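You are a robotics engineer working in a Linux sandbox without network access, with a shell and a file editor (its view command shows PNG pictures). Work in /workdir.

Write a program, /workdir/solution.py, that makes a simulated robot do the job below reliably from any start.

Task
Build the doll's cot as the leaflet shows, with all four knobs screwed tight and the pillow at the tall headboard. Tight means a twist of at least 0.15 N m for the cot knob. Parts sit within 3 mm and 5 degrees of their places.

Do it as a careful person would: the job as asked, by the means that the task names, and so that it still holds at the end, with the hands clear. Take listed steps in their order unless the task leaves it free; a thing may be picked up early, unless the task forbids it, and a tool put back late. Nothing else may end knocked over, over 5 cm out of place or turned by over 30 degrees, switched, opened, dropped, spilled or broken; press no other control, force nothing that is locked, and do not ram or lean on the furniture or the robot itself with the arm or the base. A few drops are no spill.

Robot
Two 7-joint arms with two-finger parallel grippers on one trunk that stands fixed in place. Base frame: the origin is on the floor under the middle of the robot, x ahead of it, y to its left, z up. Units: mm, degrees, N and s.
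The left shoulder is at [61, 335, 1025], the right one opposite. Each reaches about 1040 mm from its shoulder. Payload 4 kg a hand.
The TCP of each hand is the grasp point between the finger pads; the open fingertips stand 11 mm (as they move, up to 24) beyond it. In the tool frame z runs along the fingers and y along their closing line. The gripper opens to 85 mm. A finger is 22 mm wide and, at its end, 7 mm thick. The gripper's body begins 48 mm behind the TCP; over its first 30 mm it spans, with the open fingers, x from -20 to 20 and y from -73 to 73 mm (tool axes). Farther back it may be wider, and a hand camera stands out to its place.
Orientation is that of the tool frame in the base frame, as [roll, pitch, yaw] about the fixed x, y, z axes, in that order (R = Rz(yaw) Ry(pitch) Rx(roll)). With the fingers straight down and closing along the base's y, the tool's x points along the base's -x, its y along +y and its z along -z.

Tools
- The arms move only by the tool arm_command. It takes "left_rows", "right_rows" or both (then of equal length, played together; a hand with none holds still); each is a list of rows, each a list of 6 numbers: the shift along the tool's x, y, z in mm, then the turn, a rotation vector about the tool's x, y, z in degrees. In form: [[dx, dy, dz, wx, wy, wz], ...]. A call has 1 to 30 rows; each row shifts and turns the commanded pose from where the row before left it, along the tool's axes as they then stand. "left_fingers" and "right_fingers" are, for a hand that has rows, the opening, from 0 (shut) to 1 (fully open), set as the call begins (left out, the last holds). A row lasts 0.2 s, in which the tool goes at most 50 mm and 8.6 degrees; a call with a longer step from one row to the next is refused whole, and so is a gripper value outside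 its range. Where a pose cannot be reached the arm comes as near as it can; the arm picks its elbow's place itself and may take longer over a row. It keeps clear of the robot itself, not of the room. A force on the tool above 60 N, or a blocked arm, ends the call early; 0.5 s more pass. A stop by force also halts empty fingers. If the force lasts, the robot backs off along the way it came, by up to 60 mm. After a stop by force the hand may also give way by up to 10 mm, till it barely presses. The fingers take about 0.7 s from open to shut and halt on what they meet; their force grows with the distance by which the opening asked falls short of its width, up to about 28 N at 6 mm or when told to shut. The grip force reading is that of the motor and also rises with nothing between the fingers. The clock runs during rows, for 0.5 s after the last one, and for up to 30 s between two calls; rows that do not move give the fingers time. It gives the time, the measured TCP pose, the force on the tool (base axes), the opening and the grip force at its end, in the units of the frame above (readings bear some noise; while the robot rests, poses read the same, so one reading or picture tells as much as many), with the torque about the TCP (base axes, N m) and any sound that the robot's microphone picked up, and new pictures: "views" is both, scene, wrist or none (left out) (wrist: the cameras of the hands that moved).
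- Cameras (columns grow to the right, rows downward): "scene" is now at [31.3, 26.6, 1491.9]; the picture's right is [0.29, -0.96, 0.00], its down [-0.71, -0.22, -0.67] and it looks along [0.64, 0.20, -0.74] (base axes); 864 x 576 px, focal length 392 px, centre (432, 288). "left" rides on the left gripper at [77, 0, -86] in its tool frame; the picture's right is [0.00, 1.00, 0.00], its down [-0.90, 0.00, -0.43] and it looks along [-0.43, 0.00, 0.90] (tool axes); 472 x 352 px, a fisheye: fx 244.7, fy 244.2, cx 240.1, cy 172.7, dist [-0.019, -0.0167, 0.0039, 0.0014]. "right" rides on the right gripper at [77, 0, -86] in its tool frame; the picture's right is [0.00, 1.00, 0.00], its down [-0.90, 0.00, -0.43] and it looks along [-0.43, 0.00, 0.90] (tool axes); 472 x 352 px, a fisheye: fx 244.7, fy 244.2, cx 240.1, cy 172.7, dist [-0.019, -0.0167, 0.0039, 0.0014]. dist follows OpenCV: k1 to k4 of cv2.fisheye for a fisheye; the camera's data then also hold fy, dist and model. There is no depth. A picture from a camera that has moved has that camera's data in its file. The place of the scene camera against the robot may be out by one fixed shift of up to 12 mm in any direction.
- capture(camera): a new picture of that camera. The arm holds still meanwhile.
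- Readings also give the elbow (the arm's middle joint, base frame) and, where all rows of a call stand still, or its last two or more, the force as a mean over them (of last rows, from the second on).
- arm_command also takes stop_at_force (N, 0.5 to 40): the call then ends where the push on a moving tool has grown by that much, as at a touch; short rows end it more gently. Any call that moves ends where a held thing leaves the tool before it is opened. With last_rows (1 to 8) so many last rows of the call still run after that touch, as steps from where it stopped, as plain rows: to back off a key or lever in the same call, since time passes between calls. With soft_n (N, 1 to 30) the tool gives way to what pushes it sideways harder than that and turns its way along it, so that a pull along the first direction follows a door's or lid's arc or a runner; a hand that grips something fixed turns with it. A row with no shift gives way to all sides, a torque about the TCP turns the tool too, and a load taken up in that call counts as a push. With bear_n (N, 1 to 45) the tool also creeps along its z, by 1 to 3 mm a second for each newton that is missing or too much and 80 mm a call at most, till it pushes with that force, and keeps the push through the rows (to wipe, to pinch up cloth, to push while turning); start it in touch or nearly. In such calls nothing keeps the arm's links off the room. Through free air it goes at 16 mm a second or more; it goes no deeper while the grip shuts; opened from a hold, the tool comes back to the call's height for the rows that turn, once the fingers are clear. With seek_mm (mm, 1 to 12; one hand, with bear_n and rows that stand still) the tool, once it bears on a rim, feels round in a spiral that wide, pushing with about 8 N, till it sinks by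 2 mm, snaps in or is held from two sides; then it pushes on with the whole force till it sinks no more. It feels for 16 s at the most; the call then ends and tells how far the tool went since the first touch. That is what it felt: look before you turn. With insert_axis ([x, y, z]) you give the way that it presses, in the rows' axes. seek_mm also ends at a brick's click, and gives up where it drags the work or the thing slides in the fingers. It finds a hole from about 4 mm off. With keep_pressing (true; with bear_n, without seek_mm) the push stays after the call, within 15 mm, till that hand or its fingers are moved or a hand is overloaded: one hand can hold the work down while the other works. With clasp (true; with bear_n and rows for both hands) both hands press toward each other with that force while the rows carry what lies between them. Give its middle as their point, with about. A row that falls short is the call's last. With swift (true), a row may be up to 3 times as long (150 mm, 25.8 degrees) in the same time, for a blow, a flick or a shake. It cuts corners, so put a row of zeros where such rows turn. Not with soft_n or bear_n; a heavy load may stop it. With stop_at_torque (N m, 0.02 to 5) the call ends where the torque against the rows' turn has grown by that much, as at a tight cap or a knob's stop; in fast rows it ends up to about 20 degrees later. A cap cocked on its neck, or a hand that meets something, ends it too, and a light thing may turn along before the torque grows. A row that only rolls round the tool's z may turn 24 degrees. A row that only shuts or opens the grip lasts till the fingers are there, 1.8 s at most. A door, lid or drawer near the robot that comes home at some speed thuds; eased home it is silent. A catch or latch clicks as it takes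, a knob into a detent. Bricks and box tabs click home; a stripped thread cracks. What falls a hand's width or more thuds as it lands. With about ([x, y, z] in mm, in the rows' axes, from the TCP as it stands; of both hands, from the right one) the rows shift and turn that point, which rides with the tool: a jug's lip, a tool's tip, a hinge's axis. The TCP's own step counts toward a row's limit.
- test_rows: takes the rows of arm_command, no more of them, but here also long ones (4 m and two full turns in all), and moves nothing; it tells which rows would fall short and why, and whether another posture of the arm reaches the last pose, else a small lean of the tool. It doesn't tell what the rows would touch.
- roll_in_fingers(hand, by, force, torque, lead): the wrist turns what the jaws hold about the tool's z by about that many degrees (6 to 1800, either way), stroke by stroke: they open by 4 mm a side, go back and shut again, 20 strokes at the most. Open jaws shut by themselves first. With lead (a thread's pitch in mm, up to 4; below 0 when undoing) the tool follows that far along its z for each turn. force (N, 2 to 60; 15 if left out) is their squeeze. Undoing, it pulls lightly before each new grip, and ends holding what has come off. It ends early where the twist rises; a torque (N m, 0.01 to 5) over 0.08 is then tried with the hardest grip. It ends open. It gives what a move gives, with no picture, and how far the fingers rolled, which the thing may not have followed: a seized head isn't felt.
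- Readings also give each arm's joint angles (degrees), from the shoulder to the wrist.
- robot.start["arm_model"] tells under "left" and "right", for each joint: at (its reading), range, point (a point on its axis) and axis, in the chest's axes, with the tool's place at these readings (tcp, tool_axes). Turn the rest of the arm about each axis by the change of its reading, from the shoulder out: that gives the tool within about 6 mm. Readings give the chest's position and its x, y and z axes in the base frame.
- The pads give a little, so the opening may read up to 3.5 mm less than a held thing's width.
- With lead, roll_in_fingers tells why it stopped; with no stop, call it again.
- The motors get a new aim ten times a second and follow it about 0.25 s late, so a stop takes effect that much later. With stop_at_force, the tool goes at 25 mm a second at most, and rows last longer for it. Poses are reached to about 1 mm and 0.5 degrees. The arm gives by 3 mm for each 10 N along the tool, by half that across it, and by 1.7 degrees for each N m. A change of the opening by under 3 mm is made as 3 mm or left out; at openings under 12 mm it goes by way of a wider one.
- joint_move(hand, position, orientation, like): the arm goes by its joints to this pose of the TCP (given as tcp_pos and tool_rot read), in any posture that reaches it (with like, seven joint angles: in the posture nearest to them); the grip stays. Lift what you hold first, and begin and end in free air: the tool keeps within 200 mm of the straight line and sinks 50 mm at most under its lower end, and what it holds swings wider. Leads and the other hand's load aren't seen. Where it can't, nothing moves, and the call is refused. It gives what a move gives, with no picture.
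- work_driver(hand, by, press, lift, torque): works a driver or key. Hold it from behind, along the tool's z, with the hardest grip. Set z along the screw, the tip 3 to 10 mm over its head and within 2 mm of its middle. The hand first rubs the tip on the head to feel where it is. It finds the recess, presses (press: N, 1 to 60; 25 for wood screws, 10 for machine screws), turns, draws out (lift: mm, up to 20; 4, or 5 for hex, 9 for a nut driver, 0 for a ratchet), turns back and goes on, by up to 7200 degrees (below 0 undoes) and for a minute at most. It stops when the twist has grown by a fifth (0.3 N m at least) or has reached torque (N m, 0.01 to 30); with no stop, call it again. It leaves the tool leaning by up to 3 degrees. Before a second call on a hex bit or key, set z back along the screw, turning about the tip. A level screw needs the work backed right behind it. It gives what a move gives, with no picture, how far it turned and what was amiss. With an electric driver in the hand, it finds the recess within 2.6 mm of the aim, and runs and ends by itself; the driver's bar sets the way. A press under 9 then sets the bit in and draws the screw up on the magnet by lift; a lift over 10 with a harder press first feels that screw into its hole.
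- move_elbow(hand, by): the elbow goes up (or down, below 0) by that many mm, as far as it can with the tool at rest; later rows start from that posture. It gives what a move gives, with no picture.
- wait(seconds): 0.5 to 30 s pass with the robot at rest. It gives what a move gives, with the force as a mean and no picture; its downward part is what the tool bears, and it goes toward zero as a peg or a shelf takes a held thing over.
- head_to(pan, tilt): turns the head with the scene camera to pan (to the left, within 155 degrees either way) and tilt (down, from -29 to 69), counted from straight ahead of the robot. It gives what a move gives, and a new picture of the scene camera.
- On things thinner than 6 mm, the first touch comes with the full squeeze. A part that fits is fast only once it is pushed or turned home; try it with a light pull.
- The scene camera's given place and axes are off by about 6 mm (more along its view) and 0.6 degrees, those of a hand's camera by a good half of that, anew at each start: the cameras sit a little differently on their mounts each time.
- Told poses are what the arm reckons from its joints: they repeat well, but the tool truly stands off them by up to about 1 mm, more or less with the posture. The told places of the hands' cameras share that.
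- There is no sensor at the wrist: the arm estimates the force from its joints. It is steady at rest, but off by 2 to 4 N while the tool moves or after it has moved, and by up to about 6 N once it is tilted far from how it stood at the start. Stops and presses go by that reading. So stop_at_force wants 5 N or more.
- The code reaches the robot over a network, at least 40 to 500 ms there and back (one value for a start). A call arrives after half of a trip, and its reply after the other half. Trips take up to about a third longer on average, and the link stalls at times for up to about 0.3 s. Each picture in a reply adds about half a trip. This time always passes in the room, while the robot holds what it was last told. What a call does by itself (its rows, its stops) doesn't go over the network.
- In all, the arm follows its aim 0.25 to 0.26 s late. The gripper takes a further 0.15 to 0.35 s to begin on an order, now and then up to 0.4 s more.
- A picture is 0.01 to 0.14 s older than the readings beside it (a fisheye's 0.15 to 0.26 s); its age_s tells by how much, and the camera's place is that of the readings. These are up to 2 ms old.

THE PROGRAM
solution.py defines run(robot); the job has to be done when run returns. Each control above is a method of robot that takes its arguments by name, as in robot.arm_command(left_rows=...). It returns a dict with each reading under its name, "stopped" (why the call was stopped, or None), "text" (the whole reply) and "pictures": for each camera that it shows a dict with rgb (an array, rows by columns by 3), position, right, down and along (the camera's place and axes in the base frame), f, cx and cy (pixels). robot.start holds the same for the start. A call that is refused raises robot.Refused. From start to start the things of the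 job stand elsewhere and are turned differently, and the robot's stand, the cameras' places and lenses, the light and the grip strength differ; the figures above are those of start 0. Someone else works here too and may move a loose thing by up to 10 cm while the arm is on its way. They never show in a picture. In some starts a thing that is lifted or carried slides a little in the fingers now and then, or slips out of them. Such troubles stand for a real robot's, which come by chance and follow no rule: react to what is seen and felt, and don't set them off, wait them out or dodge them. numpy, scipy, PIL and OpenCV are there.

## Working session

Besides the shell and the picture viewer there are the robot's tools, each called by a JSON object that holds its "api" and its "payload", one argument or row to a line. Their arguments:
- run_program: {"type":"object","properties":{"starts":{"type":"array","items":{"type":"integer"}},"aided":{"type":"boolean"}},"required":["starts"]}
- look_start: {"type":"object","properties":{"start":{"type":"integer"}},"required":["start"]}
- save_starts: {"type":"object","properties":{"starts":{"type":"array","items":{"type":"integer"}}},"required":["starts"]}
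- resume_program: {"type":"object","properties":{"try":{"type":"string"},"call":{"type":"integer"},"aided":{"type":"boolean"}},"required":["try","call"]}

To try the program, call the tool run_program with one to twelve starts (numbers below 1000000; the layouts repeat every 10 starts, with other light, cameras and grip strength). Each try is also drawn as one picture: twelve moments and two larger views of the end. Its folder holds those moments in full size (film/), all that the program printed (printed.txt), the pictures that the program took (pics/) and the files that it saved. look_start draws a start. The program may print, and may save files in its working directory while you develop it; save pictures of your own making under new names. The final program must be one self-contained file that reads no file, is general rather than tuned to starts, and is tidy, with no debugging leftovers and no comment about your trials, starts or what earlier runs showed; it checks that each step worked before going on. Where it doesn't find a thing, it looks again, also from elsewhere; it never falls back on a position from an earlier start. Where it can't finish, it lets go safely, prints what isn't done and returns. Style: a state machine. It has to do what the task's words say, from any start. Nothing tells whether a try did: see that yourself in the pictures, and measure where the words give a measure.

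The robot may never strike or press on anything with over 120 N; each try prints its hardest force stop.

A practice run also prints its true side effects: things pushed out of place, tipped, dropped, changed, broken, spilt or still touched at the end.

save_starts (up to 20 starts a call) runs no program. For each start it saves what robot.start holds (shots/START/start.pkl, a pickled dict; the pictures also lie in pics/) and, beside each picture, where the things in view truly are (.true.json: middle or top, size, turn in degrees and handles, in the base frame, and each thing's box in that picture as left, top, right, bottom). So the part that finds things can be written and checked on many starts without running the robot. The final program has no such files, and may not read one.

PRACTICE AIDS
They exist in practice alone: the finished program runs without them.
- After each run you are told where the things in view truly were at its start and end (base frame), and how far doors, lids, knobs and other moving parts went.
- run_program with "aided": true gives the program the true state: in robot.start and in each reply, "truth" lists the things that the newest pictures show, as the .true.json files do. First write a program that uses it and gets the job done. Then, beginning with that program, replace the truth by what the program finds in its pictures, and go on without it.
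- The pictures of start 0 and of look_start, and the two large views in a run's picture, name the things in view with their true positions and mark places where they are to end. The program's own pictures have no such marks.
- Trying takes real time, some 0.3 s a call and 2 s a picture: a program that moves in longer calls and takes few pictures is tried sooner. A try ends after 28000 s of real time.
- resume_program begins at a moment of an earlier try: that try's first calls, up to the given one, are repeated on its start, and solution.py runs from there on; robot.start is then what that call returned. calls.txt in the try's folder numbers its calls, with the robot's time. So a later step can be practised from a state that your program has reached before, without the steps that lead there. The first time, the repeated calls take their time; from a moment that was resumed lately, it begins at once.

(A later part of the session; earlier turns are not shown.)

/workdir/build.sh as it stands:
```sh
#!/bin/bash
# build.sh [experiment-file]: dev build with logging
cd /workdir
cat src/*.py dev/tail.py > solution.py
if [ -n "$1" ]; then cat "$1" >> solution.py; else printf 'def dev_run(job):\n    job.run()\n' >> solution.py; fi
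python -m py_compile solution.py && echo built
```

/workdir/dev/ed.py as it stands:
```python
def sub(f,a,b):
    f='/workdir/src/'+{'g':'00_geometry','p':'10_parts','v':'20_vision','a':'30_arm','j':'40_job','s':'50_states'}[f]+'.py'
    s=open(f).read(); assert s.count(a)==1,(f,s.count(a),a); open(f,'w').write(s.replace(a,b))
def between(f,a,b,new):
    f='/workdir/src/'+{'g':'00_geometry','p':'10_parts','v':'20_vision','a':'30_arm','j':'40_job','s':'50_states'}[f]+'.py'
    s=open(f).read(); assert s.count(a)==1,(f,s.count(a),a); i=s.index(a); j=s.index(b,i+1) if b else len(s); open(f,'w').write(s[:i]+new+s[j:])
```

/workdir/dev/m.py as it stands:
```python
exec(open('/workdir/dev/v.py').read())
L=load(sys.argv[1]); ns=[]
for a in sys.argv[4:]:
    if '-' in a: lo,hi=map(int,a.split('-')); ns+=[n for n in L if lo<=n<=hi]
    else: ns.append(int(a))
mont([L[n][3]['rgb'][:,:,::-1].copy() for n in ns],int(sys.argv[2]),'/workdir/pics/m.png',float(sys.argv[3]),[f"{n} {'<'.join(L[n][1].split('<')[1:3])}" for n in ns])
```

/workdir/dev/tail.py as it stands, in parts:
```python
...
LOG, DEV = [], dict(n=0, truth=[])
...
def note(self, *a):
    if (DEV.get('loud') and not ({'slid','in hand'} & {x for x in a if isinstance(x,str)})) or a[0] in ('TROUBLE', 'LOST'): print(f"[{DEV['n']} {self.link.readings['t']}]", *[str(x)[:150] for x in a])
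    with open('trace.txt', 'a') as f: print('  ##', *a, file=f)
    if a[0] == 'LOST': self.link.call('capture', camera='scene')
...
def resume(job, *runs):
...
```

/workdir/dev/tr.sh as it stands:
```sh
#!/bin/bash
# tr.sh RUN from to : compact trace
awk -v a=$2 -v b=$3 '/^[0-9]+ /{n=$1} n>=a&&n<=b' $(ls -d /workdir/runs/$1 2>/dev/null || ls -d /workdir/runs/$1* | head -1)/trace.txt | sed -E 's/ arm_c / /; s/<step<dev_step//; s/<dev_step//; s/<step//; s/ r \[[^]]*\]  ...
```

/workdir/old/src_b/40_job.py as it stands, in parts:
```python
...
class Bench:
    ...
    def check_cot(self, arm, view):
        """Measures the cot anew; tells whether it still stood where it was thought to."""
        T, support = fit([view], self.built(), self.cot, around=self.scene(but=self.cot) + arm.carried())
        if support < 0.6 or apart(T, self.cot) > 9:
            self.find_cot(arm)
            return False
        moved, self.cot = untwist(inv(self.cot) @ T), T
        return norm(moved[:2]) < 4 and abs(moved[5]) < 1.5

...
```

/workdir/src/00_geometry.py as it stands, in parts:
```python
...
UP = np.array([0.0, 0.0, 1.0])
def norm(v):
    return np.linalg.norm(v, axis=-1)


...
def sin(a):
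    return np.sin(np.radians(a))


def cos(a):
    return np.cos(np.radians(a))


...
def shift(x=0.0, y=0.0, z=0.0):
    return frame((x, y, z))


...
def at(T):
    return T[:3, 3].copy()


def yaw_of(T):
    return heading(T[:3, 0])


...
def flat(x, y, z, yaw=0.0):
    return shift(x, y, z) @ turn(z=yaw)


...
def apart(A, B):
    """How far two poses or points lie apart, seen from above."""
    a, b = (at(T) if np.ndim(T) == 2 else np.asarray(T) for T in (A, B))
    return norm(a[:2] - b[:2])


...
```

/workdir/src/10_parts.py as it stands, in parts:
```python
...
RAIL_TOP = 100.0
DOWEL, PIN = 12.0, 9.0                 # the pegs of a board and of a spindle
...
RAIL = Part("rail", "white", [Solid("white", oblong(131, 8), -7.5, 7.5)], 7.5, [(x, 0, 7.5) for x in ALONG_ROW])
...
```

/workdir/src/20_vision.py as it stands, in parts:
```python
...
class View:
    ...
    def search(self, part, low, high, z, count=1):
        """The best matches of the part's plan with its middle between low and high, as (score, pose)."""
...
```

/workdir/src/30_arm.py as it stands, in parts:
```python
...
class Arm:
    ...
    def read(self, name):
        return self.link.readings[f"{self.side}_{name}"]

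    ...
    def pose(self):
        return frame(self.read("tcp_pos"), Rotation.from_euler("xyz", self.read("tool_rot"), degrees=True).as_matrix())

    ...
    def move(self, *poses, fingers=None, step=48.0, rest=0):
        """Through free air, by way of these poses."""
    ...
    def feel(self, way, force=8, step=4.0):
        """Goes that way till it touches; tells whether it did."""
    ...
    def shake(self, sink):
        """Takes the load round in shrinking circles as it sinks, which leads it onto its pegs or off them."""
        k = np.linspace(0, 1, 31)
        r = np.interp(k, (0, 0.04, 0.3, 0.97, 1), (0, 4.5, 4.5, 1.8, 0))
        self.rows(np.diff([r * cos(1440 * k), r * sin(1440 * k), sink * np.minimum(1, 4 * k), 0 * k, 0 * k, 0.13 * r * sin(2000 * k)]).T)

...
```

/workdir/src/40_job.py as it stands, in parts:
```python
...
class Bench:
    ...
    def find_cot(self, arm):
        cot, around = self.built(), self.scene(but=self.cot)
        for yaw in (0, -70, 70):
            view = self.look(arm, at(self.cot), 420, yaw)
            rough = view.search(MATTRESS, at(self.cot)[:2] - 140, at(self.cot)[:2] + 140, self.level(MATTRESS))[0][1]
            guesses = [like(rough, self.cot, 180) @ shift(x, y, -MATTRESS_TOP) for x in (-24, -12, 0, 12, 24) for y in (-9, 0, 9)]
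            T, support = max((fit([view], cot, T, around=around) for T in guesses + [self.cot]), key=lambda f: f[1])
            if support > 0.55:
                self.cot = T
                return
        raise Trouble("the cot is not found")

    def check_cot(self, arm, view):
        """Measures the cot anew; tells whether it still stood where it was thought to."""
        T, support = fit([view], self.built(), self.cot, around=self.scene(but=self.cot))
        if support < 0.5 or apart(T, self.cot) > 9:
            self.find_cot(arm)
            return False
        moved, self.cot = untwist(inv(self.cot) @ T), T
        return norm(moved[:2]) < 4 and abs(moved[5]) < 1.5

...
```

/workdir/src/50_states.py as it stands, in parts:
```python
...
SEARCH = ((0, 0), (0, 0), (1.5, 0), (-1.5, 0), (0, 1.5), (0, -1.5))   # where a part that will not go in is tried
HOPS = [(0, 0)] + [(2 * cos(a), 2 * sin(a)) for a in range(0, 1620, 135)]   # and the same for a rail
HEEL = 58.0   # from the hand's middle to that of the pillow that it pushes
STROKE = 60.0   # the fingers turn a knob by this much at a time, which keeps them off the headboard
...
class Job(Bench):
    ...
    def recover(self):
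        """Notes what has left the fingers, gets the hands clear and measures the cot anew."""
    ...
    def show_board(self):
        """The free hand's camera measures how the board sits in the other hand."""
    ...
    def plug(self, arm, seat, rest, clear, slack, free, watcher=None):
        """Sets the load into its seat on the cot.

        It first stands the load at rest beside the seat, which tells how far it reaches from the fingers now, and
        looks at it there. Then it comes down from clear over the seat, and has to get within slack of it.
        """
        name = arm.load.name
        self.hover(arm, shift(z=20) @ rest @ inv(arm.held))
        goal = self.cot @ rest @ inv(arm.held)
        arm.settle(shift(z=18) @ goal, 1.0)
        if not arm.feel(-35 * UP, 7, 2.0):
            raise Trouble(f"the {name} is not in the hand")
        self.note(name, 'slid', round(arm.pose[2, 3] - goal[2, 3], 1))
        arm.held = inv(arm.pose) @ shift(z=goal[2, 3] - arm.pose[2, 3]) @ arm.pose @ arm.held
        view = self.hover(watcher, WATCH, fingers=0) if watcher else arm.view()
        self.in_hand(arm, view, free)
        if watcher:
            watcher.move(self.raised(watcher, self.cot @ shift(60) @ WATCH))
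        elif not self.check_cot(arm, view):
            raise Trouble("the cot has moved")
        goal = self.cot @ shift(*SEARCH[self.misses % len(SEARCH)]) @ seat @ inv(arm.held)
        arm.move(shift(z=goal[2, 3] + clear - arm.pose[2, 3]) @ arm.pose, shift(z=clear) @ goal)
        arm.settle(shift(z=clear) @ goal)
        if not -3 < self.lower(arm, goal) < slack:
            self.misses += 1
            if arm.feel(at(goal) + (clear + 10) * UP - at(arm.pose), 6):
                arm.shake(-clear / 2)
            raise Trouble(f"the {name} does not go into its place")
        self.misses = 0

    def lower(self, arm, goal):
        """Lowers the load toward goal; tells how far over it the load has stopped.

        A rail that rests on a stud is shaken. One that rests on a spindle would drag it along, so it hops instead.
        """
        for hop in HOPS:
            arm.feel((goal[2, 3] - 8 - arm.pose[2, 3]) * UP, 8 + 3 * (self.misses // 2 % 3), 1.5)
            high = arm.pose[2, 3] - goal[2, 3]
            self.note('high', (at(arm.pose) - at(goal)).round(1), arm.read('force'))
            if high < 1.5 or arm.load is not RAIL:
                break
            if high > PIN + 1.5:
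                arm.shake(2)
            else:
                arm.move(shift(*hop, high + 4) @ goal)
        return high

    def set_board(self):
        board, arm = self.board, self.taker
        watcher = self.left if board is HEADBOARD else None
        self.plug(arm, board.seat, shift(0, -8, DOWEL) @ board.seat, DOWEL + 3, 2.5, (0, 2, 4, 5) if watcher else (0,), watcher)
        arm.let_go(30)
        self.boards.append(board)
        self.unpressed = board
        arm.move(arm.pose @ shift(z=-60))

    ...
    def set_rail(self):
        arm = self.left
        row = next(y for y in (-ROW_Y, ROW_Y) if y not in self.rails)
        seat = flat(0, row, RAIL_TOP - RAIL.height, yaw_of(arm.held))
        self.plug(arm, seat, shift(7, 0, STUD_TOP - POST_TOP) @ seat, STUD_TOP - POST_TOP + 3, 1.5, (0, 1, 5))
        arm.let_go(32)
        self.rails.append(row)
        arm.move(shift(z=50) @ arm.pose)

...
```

```bash
cd /workdir; dev/tr.sh 040_start51 395 440 240 | sed -E 's/ pill\(.*//; s/spin\([^ ]* //g' | grep -v "^4[0-9][0-9] .*settle" | head -80
```

```text
395 738.7 l slide<feel<lower<plug<set_rail {'stop_at_force': 8} p [551.5, 263.6, 891.3] F [2.3, 2.0, 1.5] op 15.8 32.7 j [19, 34, 18, 91, -12, 57, -89] stopped in row 5 (left hand): the force on the tool changed by as much as was asked; the
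  ## high [-1.5  1.4  8. ] [2.3, 2.0, 1.5]
396 739.6 l move<lower<plug<set_rail  p [552.6, 260.4, 895.5] F [2.5, 2.1, -0.6] op 15.8 33.1 j [19, 34, 18, 89, -12, 59, -89]  
397 741.5 l slide<feel<lower<plug<set_rail {'stop_at_force': 8} p [553.2, 260.5, 894.6] F [2.6, 2.2, 1.3] op 15.8 33.1 j [19, 34, 18, 89, -12, 59, -89] stopped in row 6 (left hand): the force on the tool changed by as much as was asked; the
  ## high [ 0.2 -1.7 11.3] [2.6, 2.2, 1.3]
398 748.2 l shake<lower<plug<set_rail  p [552.7, 260.2, 893.0] F [0.2, 0.6, 4.2] op 15.8 32.9 j [19, 35, 18, 89, -12, 59, -89]  
399 750.2 l slide<feel<lower<plug<set_rail {'stop_at_force': 8} p [552.8, 259.5, 892.0] F [1.4, 0.9, 2.2] op 15.8 32.9 j [18, 34, 18, 90, -12, 58, -88] stopped in row 7 (left hand): the force on the tool changed by as much as was asked; the
  ## high [-0.2 -2.7  8.7] [1.4, 0.9, 2.2]
400 751.1 l move<lower<plug<set_rail  p [550.7, 263.5, 895.2] F [2.7, 2.7, -1.0] op 15.8 32.9 j [19, 34, 18, 89, -12, 59, -90]  
401 752.9 l slide<feel<lower<plug<set_rail {'stop_at_force': 8} p [550.6, 263.2, 893.0] F [1.3, 0.9, 3.8] op 15.8 32.4 j [19, 34, 18, 90, -12, 58, -89] stopped in row 5 (left hand): the force on the tool changed by as much as was asked; the
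  ## high [-2.4  1.   9.7] [1.3, 0.9, 3.8]
402 753.8 l move<lower<plug<set_rail  p [554.1, 260.0, 896.6] F [0.4, 3.8, 0.8] op 15.8 32.6 j [20, 35, 18, 88, -11, 60, -90]  
403 755.8 l slide<feel<lower<plug<set_rail {'stop_at_force': 8} p [554.5, 260.3, 894.3] F [0.7, 1.7, 3.3] op 15.8 32.6 j [20, 35, 18, 89, -11, 59, -90] stopped in row 6 (left hand): the force on the tool changed by as much as was asked; the
  ## high [ 1.5 -1.9 11. ] [0.7, 1.7, 3.3]
404 762.5 l shake<lower<plug<set_rail  p [554.1, 260.2, 893.2] F [-1.1, 2.1, 4.7] op 15.8 33.1 j [19, 35, 18, 89, -12, 59, -89]  
405 764.5 l slide<feel<lower<plug<set_rail {'stop_at_force': 8} p [554.3, 260.1, 891.8] F [-0.4, 1.7, 1.1] op 15.8 32.2 j [19, 35, 18, 89, -12, 58, -89] stopped in row 6 (left hand): the force on the tool changed by as much as was asked; th
  ## high [ 1.3 -2.1  8.5] [-0.4, 1.7, 1.1]
406 765.4 l move<lower<plug<set_rail  p [552.1, 261.1, 895.4] F [3.0, 0.1, -0.4] op 15.8 32.8 j [19, 34, 18, 89, -12, 59, -89]  
407 767.7 l slide<feel<lower<plug<set_rail {'stop_at_force': 8} p [552.0, 260.9, 891.8] F [1.8, 1.9, 0.8] op 15.8 32.5 j [20, 34, 18, 90, -12, 58, -89] stopped in row 8 (left hand): the force on the tool changed by as much as was asked; the
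  ## high [-1.  -1.3  8.5] [1.8, 1.9, 0.8]
408 768.6 l move<lower<plug<set_rail  p [554.1, 262.1, 895.6] F [-0.5, 2.8, 0.6] op 15.8 32.9 j [19, 35, 18, 88, -12, 60, -89]  
409 771.3 l slide<feel<lower<plug<set_rail {'stop_at_force': 8} p [554.5, 262.9, 887.8] F [0.1, 1.7, 1.0] op 15.8 32.3 j [19, 36, 18, 89, -12, 59, -89] stopped in row 10 (left hand): the force on the tool changed by as much as was asked; th
  ## high [1.5 0.7 4.5] [0.1, 1.7, 1.0]
410 772.2 l move<lower<plug<set_rail  p [551.2, 263.1, 891.7] F [1.9, 1.9, -0.5] op 15.8 33.3 j [19, 34, 18, 90, -12, 58, -89]  
411 774.2 l slide<feel<lower<plug<set_rail {'stop_at_force': 8} p [552.1, 263.2, 890.2] F [2.9, 1.4, 0.2] op 15.8 33.0 j [19, 34, 18, 90, -12, 57, -89] stopped in row 6 (left hand): the force on the tool changed by as much as was asked; the
  ## high [-0.9  1.   6.9] [2.9, 1.4, 0.2]
412 775.1 l move<lower<plug<set_rail  p [551.9, 260.2, 894.2] F [1.7, 3.0, -0.4] op 15.8 32.5 j [19, 34, 18, 89, -12, 59, -89]  
413 776.8 l slide<feel<lower<plug<set_rail {'stop_at_force': 8} p [552.7, 260.4, 893.7] F [1.1, 2.6, 2.8] op 15.8 33.0 j [19, 35, 18, 89, -12, 59, -89] stopped in row 5 (left hand): the force on the tool changed by as much as was asked; the
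  ## high [-0.3 -1.8 10.4] [1.1, 2.6, 2.8]
414 777.7 l move<lower<plug<set_rail  p [554.2, 262.9, 897.9] F [-1.3, 2.7, 1.2] op 15.8 32.9 j [19, 34, 18, 89, -12, 59, -89]  
415 779.6 l slide<feel<plug<set_rail {'stop_at_force': 6} p [553.5, 262.9, 919.7] F [-0.3, 0.3, 0.9] op 15.8 32.4 j [19, 33, 19, 87, -11, 62, -89]  
  ## TROUBLE set_rail the rail does not go into its place
  ## == recover
416 781.1 l recover  p [553.3, 262.9, 919.3] F [-0.2, 0.2, 0.9] op 15.8 33.5 j [19, 33, 19, 87, -12, 62, -89]  
417 782.6 r recover  p [439.8, -330.3, 1080.1] F [-1.2, -1.8, 0.7] op 0.0 26.4 j [2, 9, 2, 90, 0, 80, 1]  
418 783.9 r grip<recover {'fingers': 0.16470588235294117} p [439.8, -330.3, 1080.1] F [-1.1, -1.7, 0.7] op 14.0 0.1 j [2, 9, 2, 90, 0, 80, 1]  
  ## == set_rail
419 784.8 l move<travel<hover<plug<set_rail  p [552.3, 268.7, 926.7] F [-1.5, 1.7, 1.0] op 15.8 32.7 j [19, 32, 19, 87, -11, 63, -89]  
420 785.7 l view<hover<plug<set_rail {'views': 'wrist'} p [552.3, 268.6, 926.4] F [-1.4, 1.6, 0.9] op 15.8 33.3 j [19, 32, 19, 87, -11, 63, -89]  
     truth base(619,266,764)@-89.0/0 head(622,144,829)@-89.0/0 foot(616,388,820)@91.0/0 spin(554,193,814)@-89.
     fit cot s=0.96 at [618.37 264.4  773.3 ] yaw 91.49 d [-0.23  0.52  0.    0.    0.    0.07]
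422 790.2 l slide<feel<plug<set_rail {'stop_at_force': 7} p [552.7, 269.0, 905.4] F [-0.9, 2.1, 3.2] op 15.8 32.3 j [18, 33, 19, 89, -12, 60, -88] stopped in row 13 (left hand): the force on the tool changed by as much as was asked; the com
  ## rail slid -0.9
423 791.4 l view<plug<set_rail {'views': 'wrist'} p [552.8, 268.9, 905.5] F [-1.0, 2.1, 3.1] op 15.8 33.2 j [18, 33, 19, 89, -12, 60, -88]  
     truth base(619,266,764)@-89.0/0 head(622,144,828)@-88.0/0 foot(616,388,820)@91.0/0 spin(554,193,814)@-89.
     fit rail s=0.79 at [552.78 269.24 888.9 ] yaw -88.25 d [ 0.41  0.02  0.   -0.    0.   -0.04]
  ## rail in hand [ 0.41  0.02  0.   -0.    0.   -0.04] 0.79
     fit cot s=0.98 at [618.24 264.54 773.3 ] yaw 91.56 d [0.14 0.12 0.   0.   0.   0.07]
424 792.9 l move<plug<set_rail  p [551.7, 262.7, 907.7] F [0.4, 0.3, 1.6] op 15.8 33.1 j [20, 33, 19, 89, -11, 60, -90]  
427 797.6 l slide<feel<lower<plug<set_rail {'stop_at_force': 8} p [552.2, 262.2, 901.4] F [-0.3, 0.7, 0.4] op 15.8 33.3 j [20, 34, 19, 89, -12, 59, -90] stopped in row 9 (left hand): the force on the tool changed by as much as was asked; th
  ## high [-0.2 -0.1 19. ] [-0.3, 0.7, 0.4]
428 804.3 l shake<lower<plug<set_rail  p [552.2, 262.4, 898.5] F [-0.4, 1.3, 0.5] op 15.8 32.8 j [19, 34, 19, 90, -12, 59, -89]  
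429 807.0 l slide<feel<lower<plug<set_rail {'stop_at_force': 8} p [552.4, 262.4, 890.2] F [0.8, 1.4, 2.9] op 15.8 32.7 j [20, 34, 19, 90, -12, 57, -89] stopped in row 10 (left hand): the force on the tool changed by as much as was asked; th
  ## high [0.  0.1 7.8] [0.8, 1.4, 2.9]
430 807.9 l move<lower<plug<set_rail  p [553.5, 262.4, 893.8] F [-1.2, 2.3, 0.1] op 15.8 32.7 j [19, 35, 19, 89, -12, 59, -89]  
431 809.8 l slide<feel<lower<plug<set_rail {'stop_at_force': 8} p [553.3, 262.0, 890.3] F [0.9, 1.9, 2.7] op 15.8 33.0 j [19, 35, 19, 89, -12, 59, -89] stopped in row 6 (left hand): the force on the tool changed by as much as was asked; the
  ## high [ 0.9 -0.3  7.9] [0.9, 1.9, 2.7]
432 810.7 l move<lower<plug<set_rail  p [551.6, 263.8, 893.4] F [1.6, 0.7, 0.8] op 15.8 33.1 j [19, 34, 18, 90, -13, 58, -88]  
433 812.9 l slide<feel<lower<plug<set_rail {'stop_at_force': 8} p [552.3, 263.7, 890.1] F [1.7, 1.8, 0.9] op 15.8 32.8 j [19, 35, 19, 90, -12, 58, -89] stopped in row 7 (left hand): the force on the tool changed by as much as was asked; the
  ## high [-0.1  1.4  7.7] [1.7, 1.8, 0.9]
434 813.8 l move<lower<plug<set_rail  p [551.8, 260.2, 894.0] F [1.4, 1.4, -0.5] op 15.8 32.6 j [19, 34, 19, 90, -13, 58, -89]  
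435 815.8 l slide<feel<lower<plug<set_rail {'stop_at_force': 8} p [552.8, 260.4, 891.9] F [0.2, 2.8, -0.2] op 15.8 32.3 j [19, 34, 18, 90, -13, 58, -89] stopped in row 6 (left hand): the force on the tool changed by as much as was asked; th
  ## high [ 0.4 -1.9  9.5] [0.2, 2.8, -0.2]
436 816.7 l move<lower<plug<set_rail  p [553.0, 264.1, 895.5] F [1.6, 1.1, -0.6] op 15.8 32.9 j [19, 35, 19, 89, -12, 59, -89]  
437 818.9 l slide<feel<lower<plug<set_rail {'stop_at_force': 8} p [553.1, 263.8, 890.2] F [-0.7, 0.2, 1.1] op 15.8 33.1 j [19, 35, 19, 89, -12, 59, -89] stopped in row 8 (left hand): the force on the tool changed by as much as was asked; th
  ## high [0.7 1.5 7.8] [-0.7, 0.2, 1.1]
438 819.8 l move<lower<plug<set_rail  p [550.5, 262.1, 894.1] F [2.3, 0.4, 1.4] op 15.8 32.7 j [20, 34, 19, 90, -12, 58, -89]  
439 821.9 l slide<feel<lower<plug<set_rail {'stop_at_force': 8} p [550.8, 261.9, 892.1] F [0.7, 0.3, 1.1] op 15.8 32.7 j [20, 34, 19, 91, -13, 57, -89] stopped in row 7 (left hand): the force on the tool changed by as much as was asked; the
  ## high [-1.6 -0.4  9.7] [0.7, 0.3, 1.1]
440 822.8 l move<lower<plug<set_rail  p [552.2, 261.4, 896.3] F [2.4, 1.2, 1.1] op 15.8 32.9 j [20, 34, 19, 89, -12, 59, -89]  
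```

```bash
cd /workdir; cat > dev/t50.py <<'E'
import re,glob,numpy as np,sys
np.set_printoptions(precision=2,suppress=True,linewidth=200)
rows=[];sp=[]
def P(l):
    m=re.search(r'at \[(.*?)\] yaw (\S+) d \[(.*?)\]',l); return np.array(m[1].split(),float),float(m[2]),np.array(m[3].split(),float)
for r in sorted(glob.glob('/workdir/runs/040_*')+glob.glob('/workdir/runs/036_*')+glob.glob('/workdir/runs/035_*')):
    L=open(r+'/trace.txt').read().split('\n')
    for i,l in enumerate(L):
        if 'fit rail' in l and 'truth' in L[i-1] and 'view<plug<set_rail' in L[i-2] and 'fit cot' in L[i+2]:
            T=[(m[0],np.array([float(x) for x in m[1:]])) for m in re.findall(r'(\w+)\((-?\d+),(-?\d+),(-?\d+)\)@(-?[\d.]+)/',L[i-1])]
            c,cy,cd=P(L[i+2]); h,hy,hd=P(l)
            rail=min((t for n,t in T if n=='rail'),key=lambda t:np.linalg.norm(t[:3]-h)); base=[t for n,t in T if n=='base'][0]
            e=(h[:2]-c[:2])-(rail[:2]-base[:2])
            u=np.array([np.cos(np.radians(cy)),np.sin(np.radians(cy))])
            s=[((t[:2]-base[:2])@u+24+24)%48-24 for n,t in T if n=='spin' and t[2]>805]
            b=[(t[:2]-base[:2])@u for n,t in T if n in('head','foot')]
            high=next(x for x in L[i:] if '## high' in x)
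            print(r[-11:],'err',e,'rail err',h[:2]-rail[:2],'cot err',c[:2]-base[:2],'hy %.0f'%hy,'corr %.1f'%hd[0],'spin %.1f'%np.mean(s),np.array(b),high[9:26])
            rows.append([*e,*(h[:2]-rail[:2]),*(c[:2]-base[:2]),np.mean(s)])
rows=np.array(rows); print(len(rows),rows.mean(0),rows.std(0))
E
python dev/t50.py | tail -32
```

```text
036_start55 err [0.04 0.46] rail err [0.22 0.35] cot err [ 0.18 -0.11] hy -89 corr -0.6 spin 0.1 [-122.04  122.04]  [ 0.1 -0.   8.8]
036_start55 err [0.59 0.38] rail err [-0.02  0.73] cot err [-0.61  0.35] hy -89 corr -0.1 spin -0.0 [-122.04  122.04]  [ 0.8 -0.1  8.2]
036_start58 err [-0.06  0.93] rail err [0.36 0.47] cot err [ 0.42 -0.46] hy -89 corr -0.4 spin -0.1 [-122.04  122.04]  [-0.   0.  15.3]
036_start58 err [0.44 0.82] rail err [ 0.87 -0.09] cot err [ 0.43 -0.91] hy -89 corr -0.8 spin -0.1 [-122.04  122.06]  [-0.8  0.2 15.5]
040_start40 err [-0.11  1.12] rail err [-0.23  1.01] cot err [-0.12 -0.11] hy -89 corr -0.5 spin -0.0 [-122.01  122.01]  [ 0.5  0.3 15.3]
040_start40 err [0.4  1.73] rail err [-0.07  0.88] cot err [-0.47 -0.85] hy -90 corr -0.3 spin -0.0 [-122.02  122.02]  [-0.3  0.4 15.6]
040_start45 err [-0.02  1.65] rail err [0.72 0.67] cot err [ 0.74 -0.98] hy -89 corr -0.7 spin -0.5 [-122.04  122.04]  [ 0.   0.3 15.3]
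040_start45 err [0.17 0.67] rail err [0.88 0.54] cot err [ 0.71 -0.13] hy -89 corr -0.6 spin 0.5 [-122.01  122.04]  [ 0.2  0.3 15.1]
040_start46 err [0.02 0.26] rail err [0.22 0.9 ] cot err [0.2  0.64] hy -90 corr -0.1 spin -0.0 [-121.02  122.  ]  [ 0.4 -0.1 18.7]
040_start46 err [-0.92  0.1 ] rail err [0.07 0.67] cot err [0.99 0.57] hy 90 corr 0.7 spin -0.0 [-122.01  122.  ]  [ 0.  -0.2  0.4]
040_start47 err [0.14 0.95] rail err [-0.34  1.1 ] cot err [-0.48  0.15] hy -89 corr -0.5 spin -0.5 [-122.04  122.06]  [ 0.1  0.  15.8]
040_start47 err [0.26 0.75] rail err [-0.45  0.69] cot err [-0.71 -0.06] hy -89 corr -0.6 spin -0.6 [-122.04  121.06]  [-0.1 -0.4  0.3]
040_start48 err [-0.11  0.73] rail err [ 0.09 -0.07] cot err [ 0.2 -0.8] hy -90 corr -0.3 spin 0.1 [-121.01  123.01]  [ 0.9 -0.3 23.1]
040_start48 err [-0.36  0.71] rail err [ 0.58 -0.34] cot err [ 0.94 -1.05] hy -90 corr -0.5 spin 0.1 [-122.  122.]  [-0.5  0.1 15.4]
040_start49 err [-0.49  2.46] rail err [0.2  2.52] cot err [0.69 0.06] hy 91 corr 1.0 spin 0.5 [-121.04  123.04]  [-0.5  0.1 23.2]
040_start49 err [1.61 1.26] rail err [0.53 0.92] cot err [-1.08 -0.34] hy -89 corr 0.4 spin -0.0 [-122.02  122.02]  [ 0.4 -0.2 22.9]
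040_start50 err [0.2  0.95] rail err [-0.05 -0.12] cot err [-0.25 -1.07] hy -90 corr -0.2 spin -0.4 [-122.  122.]  [ 0.  -0.2 15.6]
040_start50 err [-0.25  1.11] rail err [-0.57  0.11] cot err [-0.32 -1.  ] hy -89 corr -0.5 spin -0.5 [-123.  121.]  [0.5 0.5 0.4] [-
040_start51 err [-0.21  0.56] rail err [ 0.34 -0.51] cot err [ 0.55 -1.07] hy -89 corr -0.5 spin 0.5 [-121.03  122.03]  [ 0.2 -0.  23.2]
040_start51 err [1.61 1.99] rail err [0.49 0.64] cot err [-1.12 -1.35] hy -89 corr -1.2 spin 0.5 [-122.01  122.04]  [-0.4 -0.2 23.2]
040_start51 err [1.54 1.7 ] rail err [0.78 0.24] cot err [-0.76 -1.46] hy -88 corr 0.4 spin -0.0 [-122.04  122.04]  [-0.2 -0.1 19. ]
040_start51 err [1.26 2.16] rail err [0.68 0.59] cot err [-0.58 -1.57] hy -88 corr -0.1 spin 0.2 [-122.07  122.03]  [-0.2  0.2 11.7]
040_start51 err [1.62 1.52] rail err [ 0.9  -0.15] cot err [-0.72 -1.67] hy -88 corr -0.0 spin 0.1 [-122.03  122.03]  [ 0.3 -0.  23.1]
040_start52 err [-0.24  1.51] rail err [0.04 1.21] cot err [ 0.28 -0.3 ] hy -89 corr -0.8 spin -0.4 [-122.03  122.02]  [-0.1  0.5 15.7]
040_start52 err [-0.48  1.79] rail err [-0.54  0.82] cot err [-0.06 -0.97] hy -89 corr -0.9 spin -0.5 [-122.04  121.02]  [-0.3 -0.3 23.2]
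040_start53 err [-0.3   0.85] rail err [-0.03  0.54] cot err [ 0.27 -0.31] hy -88 corr 0.1 spin 0.2 [-122.04  122.01]  [ 0.6  0.  15.5]
040_start53 err [-0.51  0.83] rail err [-0.64  0.09] cot err [-0.13 -0.74] hy -89 corr -0.3 spin 0.2 [-122.04  122.04]  [-0.2 -0.1 15.6]
040_start54 err [ 0.16 -0.13] rail err [-0.05  0.39] cot err [-0.21  0.52] hy -89 corr -0.5 spin 0.6 [-121.03  123.02]  [ 0.4 -0.4 15.4]
040_start54 err [1.1  1.45] rail err [0.56 1.37] cot err [-0.54 -0.08] hy -88 corr -0.5 spin -0.5 [-122.01  122.04]  [-0.2  0.2 15.4]
040_start56 err [-0.48  0.97] rail err [-0.7   0.41] cot err [-0.22 -0.56] hy -88 corr 0.1 spin -0.5 [-122.1  122.1]  [-0.1 -0.3  7.6]
040_start56 err [-0.16  1.62] rail err [-0.05  0.42] cot err [ 0.11 -1.2 ] hy -88 corr -0.1 spin -0.5 [-122.1  121.1]  [ 0.4 -0.2 22.1]
78 [ 0.09  3.13  0.04  2.47 -0.05 -0.67 -0.35] [0.61 3.85 0.52 3.53 0.67 0.73 0.68]
```

```bash
cd /workdir; for r in runs/040_*; do echo -n "$r "; awk '/^[0-9]+ /{n=$1} /== show_board/{printf "%s ", n}' $r/trace.txt; echo; done
cat > dev/e9.py <<'E'
def dev_run(job):
    resume(job,'040_start48','040_start45','040_start53','040_start50')
    global SEARCH
    board=job.board; arm=job.taker
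    def lower(arm, goal):
        log=[]
        for k in range(3):
            arm.feel((goal[2,3]-8-arm.pose[2,3])*UP,8,1.5)
            high=arm.pose[2,3]-goal[2,3]; log.append((at(arm.pose)-at(goal)).round(1).tolist())
            if high<2.5 or k==2: break
            arm.shake(2)
        print(SEARCH[0], log, [(t['name'][4:8],[round(c) for c in t['centre']],t['yaw']) for t in DEV['truth'] if t['name'][4:8] in ('base',)])
        return 99
    job.lower=lower
    for miss in [(-0.7,0),(1.3,0),(-2.7,0),(-0.7,2),(-0.7,-2),(1,1.5),(-2.5,-1.5),(2.3,0)]:
        SEARCH=(miss,); job.misses=0
        job.show_board()
        try: job.set_board()
        except Trouble as t:
            if 'does not go' not in str(t): print(t)
        job.recover()
E
./build.sh dev/e9.py
```

```text
runs/040_start40 79 139 
runs/040_start45 97 151 
runs/040_start46 140 201 
runs/040_start47 101 162 
runs/040_start48 111 175 200 226 248 273 296 321 347 
runs/040_start49 80 143 
runs/040_start50 79 141 
runs/040_start51 85 145 
runs/040_start52 79 160 
runs/040_start53 92 154 
runs/040_start54 79 164 
runs/040_start56 116 175 
built
```

{"api": "resume_program", "payload": {
  "try": "040_start48",
  "call": 175,
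  "aided": true
}}

```text
start 48: the program crashed; ended at 839 s after 198 calls; force stops 0; side effects: cot head is still touched; picture: runs/041_start48/film.png
truly, at the start (base frame, mm): cot base middle [789.0, 234.0, 764.0], turned 0.0 degrees; cot headboard middle [765.0, 527.0, 748.0], turned -150.0 degrees; cot footboard middle [818.0, 42.0, 748.0], turned -159.0 degrees; cot spindle middle [580.0, 565.0, 798.0], turned -90.0 degrees; cot spindle middle [580.0, 525.0, 798.0], turned -90.0 degrees; cot spindle middle [580.0, 485.0, 798.0], turned -90.0 degrees; cot spindle middle [580.0, 445.0, 798.0], turned -90.0 degrees; cot spindle middle [620.0, 565.0, 798.0], turned -90.0 degrees; cot spindle middle [620.0, 525.0, 798.0], turned -90.0 degrees; cot spindle middle [620.0, 485.0, 798.0], turned -90.0 degrees; cot spindle middle [620.0, 445.0, 798.0], turned -90.0 degrees; cot rail middle [563.0, 265.0, 747.0], turned 95.0 degrees; cot rail middle [609.0, 224.0, 747.0], turned -91.0 degrees; cot pillow middle [600.0, -58.0, 751.0], turned -93.0 degrees; cot knob middle [589.0, 0.0, 754.0], turned -66.0 degrees; cot knob middle [650.0, 121.0, 754.0], turned 167.0 degrees
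truly, at the end (base frame, mm): cot base middle [625.0, 267.0, 764.0], turned -88.0 degrees; cot headboard middle [629.0, 146.0, 853.0], turned -88.0 degrees; cot footboard middle [621.0, 389.0, 820.0], turned 92.0 degrees; cot spindle middle [580.0, 565.0, 798.0], turned -90.0 degrees; cot spindle middle [580.0, 525.0, 798.0], turned -90.0 degrees; cot spindle middle [580.0, 485.0, 798.0], turned -90.0 degrees; cot spindle middle [580.0, 445.0, 798.0], turned -90.0 degrees; cot spindle middle [620.0, 565.0, 798.0], turned -90.0 degrees; cot spindle middle [620.0, 525.0, 798.0], turned -90.0 degrees; cot spindle middle [620.0, 485.0, 798.0], turned -90.0 degrees; cot spindle middle [620.0, 445.0, 798.0], turned -90.0 degrees; cot rail middle [583.0, 740.0, 747.0], turned -90.0 degrees; cot rail middle [536.0, 741.0, 747.0], turned 90.0 degrees; cot pillow middle [600.0, -58.0, 751.0], turned -93.0 degrees; cot knob middle [589.0, 0.0, 754.0], turned -66.0 degrees; cot knob middle [582.0, 54.0, 754.0], turned 166.0 degrees
restored state of call 175
040_start48 175 show_board 0.14
(-0.7, 0) [[0.1, 0.4, -0.1]] [('base', [620, 266, 764], -89.0)]
(1.3, 0) [[-0.2, 0.1, 11.9], [0.5, 0.2, 0.0]] [('base', [621, 266, 764], -89.0)]
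(-2.7, 0) [[0.0, 0.3, 12.1], [0.9, 0.4, 0.1]] [('base', [621, 268, 764], -88.0)]
(-0.7, 2) [[1.1, 0.1, 0.0]] [('base', [621, 267, 764], -88.0)]
(-0.7, -2) [[0.3, 0.4, 12.0], [1.1, 0.0, 0.1]] [('base', [621, 267, 764], -89.0)]
(1, 1.5) [[0.3, 0.5, 11.7], [0.6, 0.2, -0.2]] [('base', [622, 266, 764], -88.0)]
(-2.5, -1.5) [[0.7, -0.1, 11.7], [1.5, -0.0, -0.6]] [('base', [622, 267, 764], -88.0)]
(2.3, 0) [[-0.2, -0.1, 11.8], [0.4, -0.3, -0.2]] [('base', [625, 265, 764], -88.0)]
Traceback (most recent call last):
  File "solution.py", line 1555, in run
    snapshot(job); print('END', job.undone())
    ~~~~~~~~^^^^^
  File "solution.py", line 1539, in snapshot
    with open('states.pkl', 'ab') as f: P(f).dump((DEV['n'], d))
                                        ~~~~~~~~~^^^^^^^^^^^^^^^
AttributeError: Can't get local object 'dev_run.<locals>.lower'
```

```bash
cd /workdir
cd dev; cat > /tmp/e.py <<'E'
exec(open('ed.py').read())
between('s','    def lower(self, arm, goal):','    def set_board(self):','''    def lower(self, arm, goal, slack):
        """Lowers the load toward goal; tells how far over it the load has stopped.

        A board that rests on the plate, or a rail on a stud, is shaken. A rail would drag a spindle along, so there it hops.
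        """
        hops = list(HOPS[:len(HOPS) if arm.load is RAIL else 2 * isinstance(arm.load, Board)])
        while True:
            arm.feel((goal[2, 3] - 8 - arm.pose[2, 3]) * UP, 8 + 3 * (self.misses // 2 % 3), 1.5)
            high = arm.pose[2, 3] - goal[2, 3]
            self.note('high', (at(arm.pose) - at(goal)).round(1), arm.read('force'))
            if high < slack or not hops:
                return high
            hop = hops.pop(0)
            if arm.load is RAIL and high < PIN + 1.5:
                arm.move(shift(*hop, high + 4) @ goal)
            else:
                arm.shake(2)

''')
sub('s','self.lower(arm, goal) < slack','self.lower(arm, goal, slack) < slack')
sub('s','HOPS = [(0, 0)] + [(2 * cos(a), 2 * sin(a)) for a in range(0, 1620, 135)]','HOPS = [(2 * cos(a), 2 * sin(a)) for a in range(90, 1710, 135)]')
sub('s','seat = flat(0, row, RAIL_TOP - RAIL.height, yaw_of(arm.held))','seat = flat(RAIL_LEAD, row, RAIL_TOP - RAIL.height, yaw_of(arm.held))')
sub('s','HEEL = 58.0','RAIL_LEAD = 1.0   # holes that are seen aslant put the rail this much too far along the cot\nHEEL = 58.0')
sub('j','if support < 0.5 or apart(T, self.cot) > 9:','if support < 0.6 or apart(T, self.cot) > 9:')
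sub('j','            if support > 0.55:\n                self.cot = T','            if support > 0.62:\n                self.cot = T')
E
python /tmp/e.py; cd ..; grep -n "left the tool\|LOST\|does not hold" runs/0[234]*/trace.txt | cut -c1-170 | sed 's/runs.//; s/.trace.txt//'
```

```text
024_start22:105:33 84.5 l arm_c move<travel<put_down<park<step<dev_step  p [619.8, 250.7, 938.7] r [180.0, 0.3, -90.3] F [0.5, -1.6, 0.4] M [0.17, 0.11, 0.
024_start22:106:  ## TROUBLE park the left hand was stopped: stopped in row 4 (left hand): the held thing left the tool; the commanded pose is now the meas
024_start22:109:  ## LOST rail [619.87 250.45 920.29]
024_start3:132:55 121.8 l arm_c move<travel<put_down<park<step<dev_step  p [544.1, 228.6, 937.5] r [-179.8, 0.0, -82.2] F [0.4, 0.0, -0.2] M [0.0, -0.08, -
024_start3:133:  ## TROUBLE park the left hand was stopped: stopped in row 4 (left hand): the held thing left the tool; the commanded pose is now the measu
024_start3:136:  ## LOST rail [544.22 228.59 919.32]
036_start49:340:181 338.6 l arm_c move<travel<hover<plug<set_spindle<step<dev_step  p [672.6, 245.8, 1004.4] r [179.9, -0.1, 91.0] F [-1.0, -1.3, -0.3] M [
036_start49:341:  ## TROUBLE set_spindle the left hand was stopped: stopped in row 9 (left hand): the held thing left the tool; the commanded pose is now t
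036_start49:344:  ## LOST spindle [672.64 245.75 922.4 ]
039_start49:20:182 339.6 l arm_c move<travel<hover<plug<set_spindle<step<dev_step  p [671.8, 244.3, 1003.5] r [179.8, -0.2, 90.7] F [-0.8, -0.1, 0.7] M [-0
039_start49:21:  ## TROUBLE set_spindle the left hand was stopped: stopped in row 9 (left hand): the held thing left the tool; the commanded pose is now th
039_start49:24:  ## LOST spindle [672.08 244.59 921.5 ]
040_start49:342:  ## LOST spindle [619.7 446.4 755.5]
040_start49:346:  ## TROUBLE fetch_spindle the grip does not hold
040_start52:265:134 259.1 l arm_c move<lift<take<fetch_board<step<dev_step  p [700.6, 611.0, 796.1] r [-179.8, -15.0, 6.0] F [0.4, 0.8, -2.8] M [-0.22, -0.
040_start52:266:  ## TROUBLE fetch_board the left hand was stopped: stopped in row 2 (left hand): the held thing left the tool; the commanded pose is now t
040_start52:269:  ## LOST headboard [713.99 546.11 776.67]
040_start54:267:135 288.9 l arm_c move<travel<hand_over<step<dev_step  p [719.9, 601.9, 938.0] r [179.9, -20.1, -3.7] F [0.5, 0.2, -1.5] M [-0.03, -0.04, 0
040_start54:268:  ## TROUBLE hand_over the left hand was stopped: stopped in row 5 (left hand): the held thing left the tool; the commanded pose is now the
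040_start54:271:  ## LOST headboard [723.62 535.68 918.45]
040_start54:537:  ## LOST spindle [619.4  524.04 756.4 ]
040_start54:541:  ## TROUBLE fetch_spindle the grip does not hold
```

```bash
cd /workdir; dev/tr.sh 039_start49 175 200 250 | sed -E 's/ pill\(.*//' | grep -v "fit cot"; ls runs/039_start49/pics | head -30
```

```text
175 331.2 l move<settle<fetch_spindle  p [620.6, 446.4, 838.4] F [-0.2, 0.0, 2.7] op 26.1 0.0 j [-3, 47, 16, 76, -13, 59, -69]  
176 332.1 l move<settle<fetch_spindle  p [620.6, 446.4, 838.4] F [-0.1, 0.0, 2.6] op 26.1 0.1 j [-3, 47, 16, 76, -13, 59, -69]  
177 333.1 l move<settle<fetch_spindle  p [620.0, 445.0, 838.5] F [1.3, 1.2, 1.4] op 26.1 0.1 j [-3, 47, 16, 76, -13, 59, -69]  
178 334.1 l move<settle<fetch_spindle  p [619.5, 446.2, 837.3] F [2.1, 0.8, 0.8] op 26.1 0.0 j [-3, 47, 16, 76, -13, 59, -69]  
179 335.1 l move<settle<fetch_spindle  p [620.8, 445.2, 838.4] F [0.7, 2.0, 1.0] op 26.1 0.0 j [-4, 47, 16, 76, -14, 59, -69]  
180 336.3 l grip<fetch_spindle {'fingers': 0.0} p [620.7, 445.3, 838.3] F [0.7, 2.1, 1.0] op 11.9 26.5 j [-4, 47, 16, 76, -14, 59, -69]  
181 337.3 l move<lift<fetch_spindle  p [620.5, 445.5, 866.7] F [0.6, 0.3, 2.2] op 11.9 15.1 j [-3, 45, 16, 74, -13, 62, -69]  
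  ## == set_spindle
182 339.6 l move<travel<hover<plug<set_spindle  p [671.8, 244.3, 1003.5] F [-0.8, -0.1, 0.7] op 0.0 21.9 j [14, 46, 17, 45, -12, 90, -93] stopped in row 9 (left hand): the held thing left the tool; the commanded pose is now the measured one {'heard':
  ## TROUBLE set_spindle the left hand was stopped: stopped in row 9 (left hand): the held thing left the tool; the commanded pose is now the measured one
  ## == recover
183 341.0 l recover  p [671.8, 244.3, 1003.5] F [-1.2, 0.2, 1.6] op 0.0 22.1 j [14, 46, 17, 45, -12, 90, -93]  
  ## LOST spindle [672.08 244.59 921.5 ]
184 341.0 s captu note<lose<recover  p [671.8, 244.3, 1003.5] F [-1.2, 0.2, 1.6] op 0.0 22.1 j [14, 46, 17, 45, -12, 90, -93]  {'taken': ''}
     truth base(620,264,764)@-89.0/0 head(623,143,828)@-89.0/0 foot(618,387,820)@91.0/0 spin(857,189,746)@-46.0/90 rail(585,741,747)@90.0/0 rail(537,741,747)@-90.0/0
185 342.3 l grip<let_go<lose<recover {'fingers': 0.30470588235294116} p [671.8, 244.4, 1003.6] F [-1.3, 0.1, 1.6] op 26.1 0.1 j [14, 46, 17, 45, -12, 90, -93]  
186 343.5 l grip<recover {'fingers': 0.471764705882353} p [671.8, 244.4, 1003.6] F [-1.3, 0.2, 1.6] op 39.9 0.1 j [14, 46, 17, 45, -12, 90, -93]  
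187 344.9 r recover  p [439.8, -329.9, 1079.8] F [0.1, 1.7, 0.2] op 0.0 21.9 j [2, 9, 2, 90, 0, 81, 0]  
188 346.1 r grip<recover {'fingers': 0.16470588235294117} p [439.8, -329.9, 1079.8] F [0.1, 1.6, 0.3] op 13.9 0.1 j [2, 9, 2, 90, 0, 81, 0]  
189 352.5 l joint swing<home<recover  p [440.3, 470.1, 1080.1] F [-1.0, 0.1, 0.4] op 39.9 0.0 j [-19, 13, 2, 85, -1, 82, 21]  
190 355.2 l move<travel<look<find_cot<recover  p [616.1, 264.0, 1067.6] F [-0.6, 2.3, 0.6] op 39.9 0.2 j [6, 36, -2, 53, 2, 92, -8]  
191 356.0 l view<look<find_cot<recover {'views': 'wrist'} p [616.0, 264.2, 1067.7] F [-0.5, 2.3, 0.6] op 39.9 0.0 j [6, 36, -2, 53, 2, 92, -8]  
     truth base(620,264,764)@-89.0/0 head(623,143,828)@-89.0/0 foot(618,387,820)@91.0/0 spin(857,189,746)@-46.0/90 rail(585,741,747)@90.0/0 rail(537,741,747)@-90.0/0
  ## == fetch_spindle
192 357.7 l move<travel<fetch_spindle  p [616.0, 264.2, 1067.6] F [-0.6, 2.3, 0.6] op 39.9 0.1 j [6, 36, -2, 53, 2, 92, -8]  
193 361.1 l move<travel<fetch_spindle {'fingers': 0.3058823529411765} p [579.5, 446.2, 883.7] F [1.3, 0.4, 2.0] op 26.1 0.0 j [-3, 39, 16, 82, -12, 61, -68]  
194 361.9 l view<fetch_spindle {'views': 'wrist'} p [579.5, 446.4, 882.7] F [1.2, 0.6, 1.2] op 26.1 0.1 j [-3, 39, 16, 82, -12, 60, -68]  
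     truth base(620,264,764)@-89.0/0 head(623,143,828)@-89.0/0 foot(618,387,820)@91.0/0 spin(857,189,746)@-46.0/90 rail(585,741,747)@90.0/0 rail(537,741,747)@-90.0/0
     fit rack s=1.00 at [599.91 506.35 756.21] yaw 90.05 d [ 0.55  0.35  0.    0.    0.   -0.02]
195 362.9 l move<settle<fetch_spindle  p [580.1, 446.5, 879.0] F [-0.1, 1.3, 1.7] op 26.1 0.1 j [-3, 39, 16, 83, -12, 59, -68]  
196 363.9 l move<settle<fetch_spindle  p [579.7, 446.5, 877.8] F [0.2, 0.8, 1.1] op 26.1 0.1 j [-3, 40, 16, 83, -12, 60, -68]  
197 366.5 l slide<feel<fetch_spindle {'stop_at_force': 9} p [580.3, 446.5, 838.1] F [-0.2, 0.8, 1.8] op 26.1 0.1 j [-4, 43, 16, 85, -13, 54, -67]  
198 367.9 l grip<fetch_spindle {'fingers': 0.0} p [580.3, 446.5, 838.0] F [-0.3, 0.9, 1.7] op 11.9 26.8 j [-4, 43, 16, 85, -13, 54, -67]  
199 368.8 l move<lift<fetch_spindle  p [580.1, 446.4, 866.9] F [-1.5, 1.1, 0.0] op 11.9 26.6 j [-3, 40, 16, 83, -12, 58, -68]  
  ## == set_spindle
200 372.4 l move<travel<hover<plug<set_spindle  p [688.8, 179.8, 883.2] F [0.1, 0.9, 0.3] op 11.9 26.8 j [19, 54, 16, 51, -14, 76, -98]  
207_left.json
207_left.png
221_scene.json
221_scene.png
228_left.json
228_left.png
232_left.json
232_left.png
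239_left.json
239_left.png
242_left.json
242_left.png
254_left.json
254_left.png
264_left.json
264_left.png
268_left.json
268_left.png
```

```bash
cd /workdir; dev/tr.sh 040_start54 132 136 200 | grep -v "fit\|truth"; dev/tr.sh 040_start52 131 135 200 | grep -v "fit\|truth"; dev/tr.sh 024_start3 52 56 200 | grep -v "fit\|truth"; python dev/m.py 039_start49 2 2 191 194
```

```text
132 284.2 l move<settle<take<fetch_board  p [720.0, 601.8, 767.5] F [1.1, 1.2, -2.1] op 33.9 0.1 j [-27, 60, 0, 66, -17, 39, 43]  
133 285.8 l grip<take<fetch_board {'fingers': 0.0} p [719.8, 602.0, 768.3] F [0.7, 1.7, -2.0] op 16.0 39.7 j [-27, 59, 1, 66, -17, 39, 42]  
134 287.2 l move<lift<take<fetch_board  p [720.1, 602.5, 795.8] F [1.4, 0.8, -4.2] op 16.0 39.7 j [-26, 57, 3, 65, -19, 42, 43]  
  ## == hand_over
135 288.9 l move<travel<hand_over  p [719.9, 601.9, 938.0] F [0.5, 0.2, -1.5] op 0.0 32.1 j [-25, 48, 5, 56, -16, 60, 37] stopped in row 5 (left hand): the held thing left the tool; the commanded pose
  ## TROUBLE hand_over the left hand was stopped: stopped in row 5 (left hand): the held thing left the tool; the commanded pose is now the measured one
  ## == recover
136 290.6 l recover  p [719.9, 602.1, 938.4] F [0.1, 0.7, -0.9] op 0.0 31.6 j [-25, 48, 5, 56, -16, 60, 37]  
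  ## LOST headboard [723.62 535.68 918.45]
131 255.4 l move<settle<take<fetch_board  p [701.6, 611.2, 767.4] F [2.5, 0.1, -0.6] op 34.1 0.1 j [-25, 59, 2, 64, -11, 43, 28]  
132 256.4 l move<settle<take<fetch_board  p [701.2, 611.3, 767.6] F [2.7, -1.8, -0.8] op 34.1 0.0 j [-24, 59, 3, 64, -11, 43, 27]  
133 257.9 l grip<take<fetch_board {'fingers': 0.0} p [701.2, 611.3, 767.7] F [2.3, -1.8, -0.6] op 16.1 37.9 j [-24, 59, 3, 64, -11, 43, 27]  
134 259.1 l move<lift<take<fetch_board  p [700.6, 611.0, 796.1] F [0.4, 0.8, -2.8] op 0.0 30.4 j [-24, 57, 3, 64, -11, 46, 27] stopped in row 2 (left hand): the held thing left the tool; the commanded
  ## TROUBLE fetch_board the left hand was stopped: stopped in row 2 (left hand): the held thing left the tool; the commanded pose is now the measured one
  ## == recover
135 260.6 l recover  p [700.6, 611.0, 796.0] F [0.4, 0.8, -2.7] op 0.0 30.9 j [-24, 57, 3, 64, -11, 46, 27]  
  ## LOST headboard [713.99 546.11 776.67]
52 118.0 l move<settle<take<ferry<clear_way  p [544.6, 229.5, 765.5] F [-0.9, -0.5, 0.2] op 34.0 0.0 j [2, 47, -16, 96, 18, 40, 55]  
53 119.5 l grip<take<ferry<clear_way {'fingers': 0.0} p [544.6, 229.1, 765.8] F [-0.5, -0.6, 1.2] op 15.9 24.5 j [2, 47, -16, 96, 18, 40, 55]  
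54 120.5 l move<take<ferry<clear_way  p [544.9, 229.1, 796.4] F [-0.2, 0.5, 0.1] op 15.9 24.7 j [1, 44, -17, 95, 17, 44, 56]  
  ## == park
55 121.8 l move<travel<put_down<park  p [544.1, 228.6, 937.5] F [0.4, 0.0, -0.2] op 0.0 18.7 j [-1, 32, -21, 86, 12, 64, 60] stopped in row 4 (left hand): the held thing left the tool; the commanded p
  ## TROUBLE park the left hand was stopped: stopped in row 4 (left hand): the held thing left the tool; the commanded pose is now the measured one
  ## == recover
56 123.3 l recover  p [544.2, 228.5, 937.6] F [-0.1, 0.2, -0.1] op 0.0 19.1 j [-1, 32, -21, 86, 12, 64, 60]  
  ## LOST rail [544.22 228.59 919.32]
```

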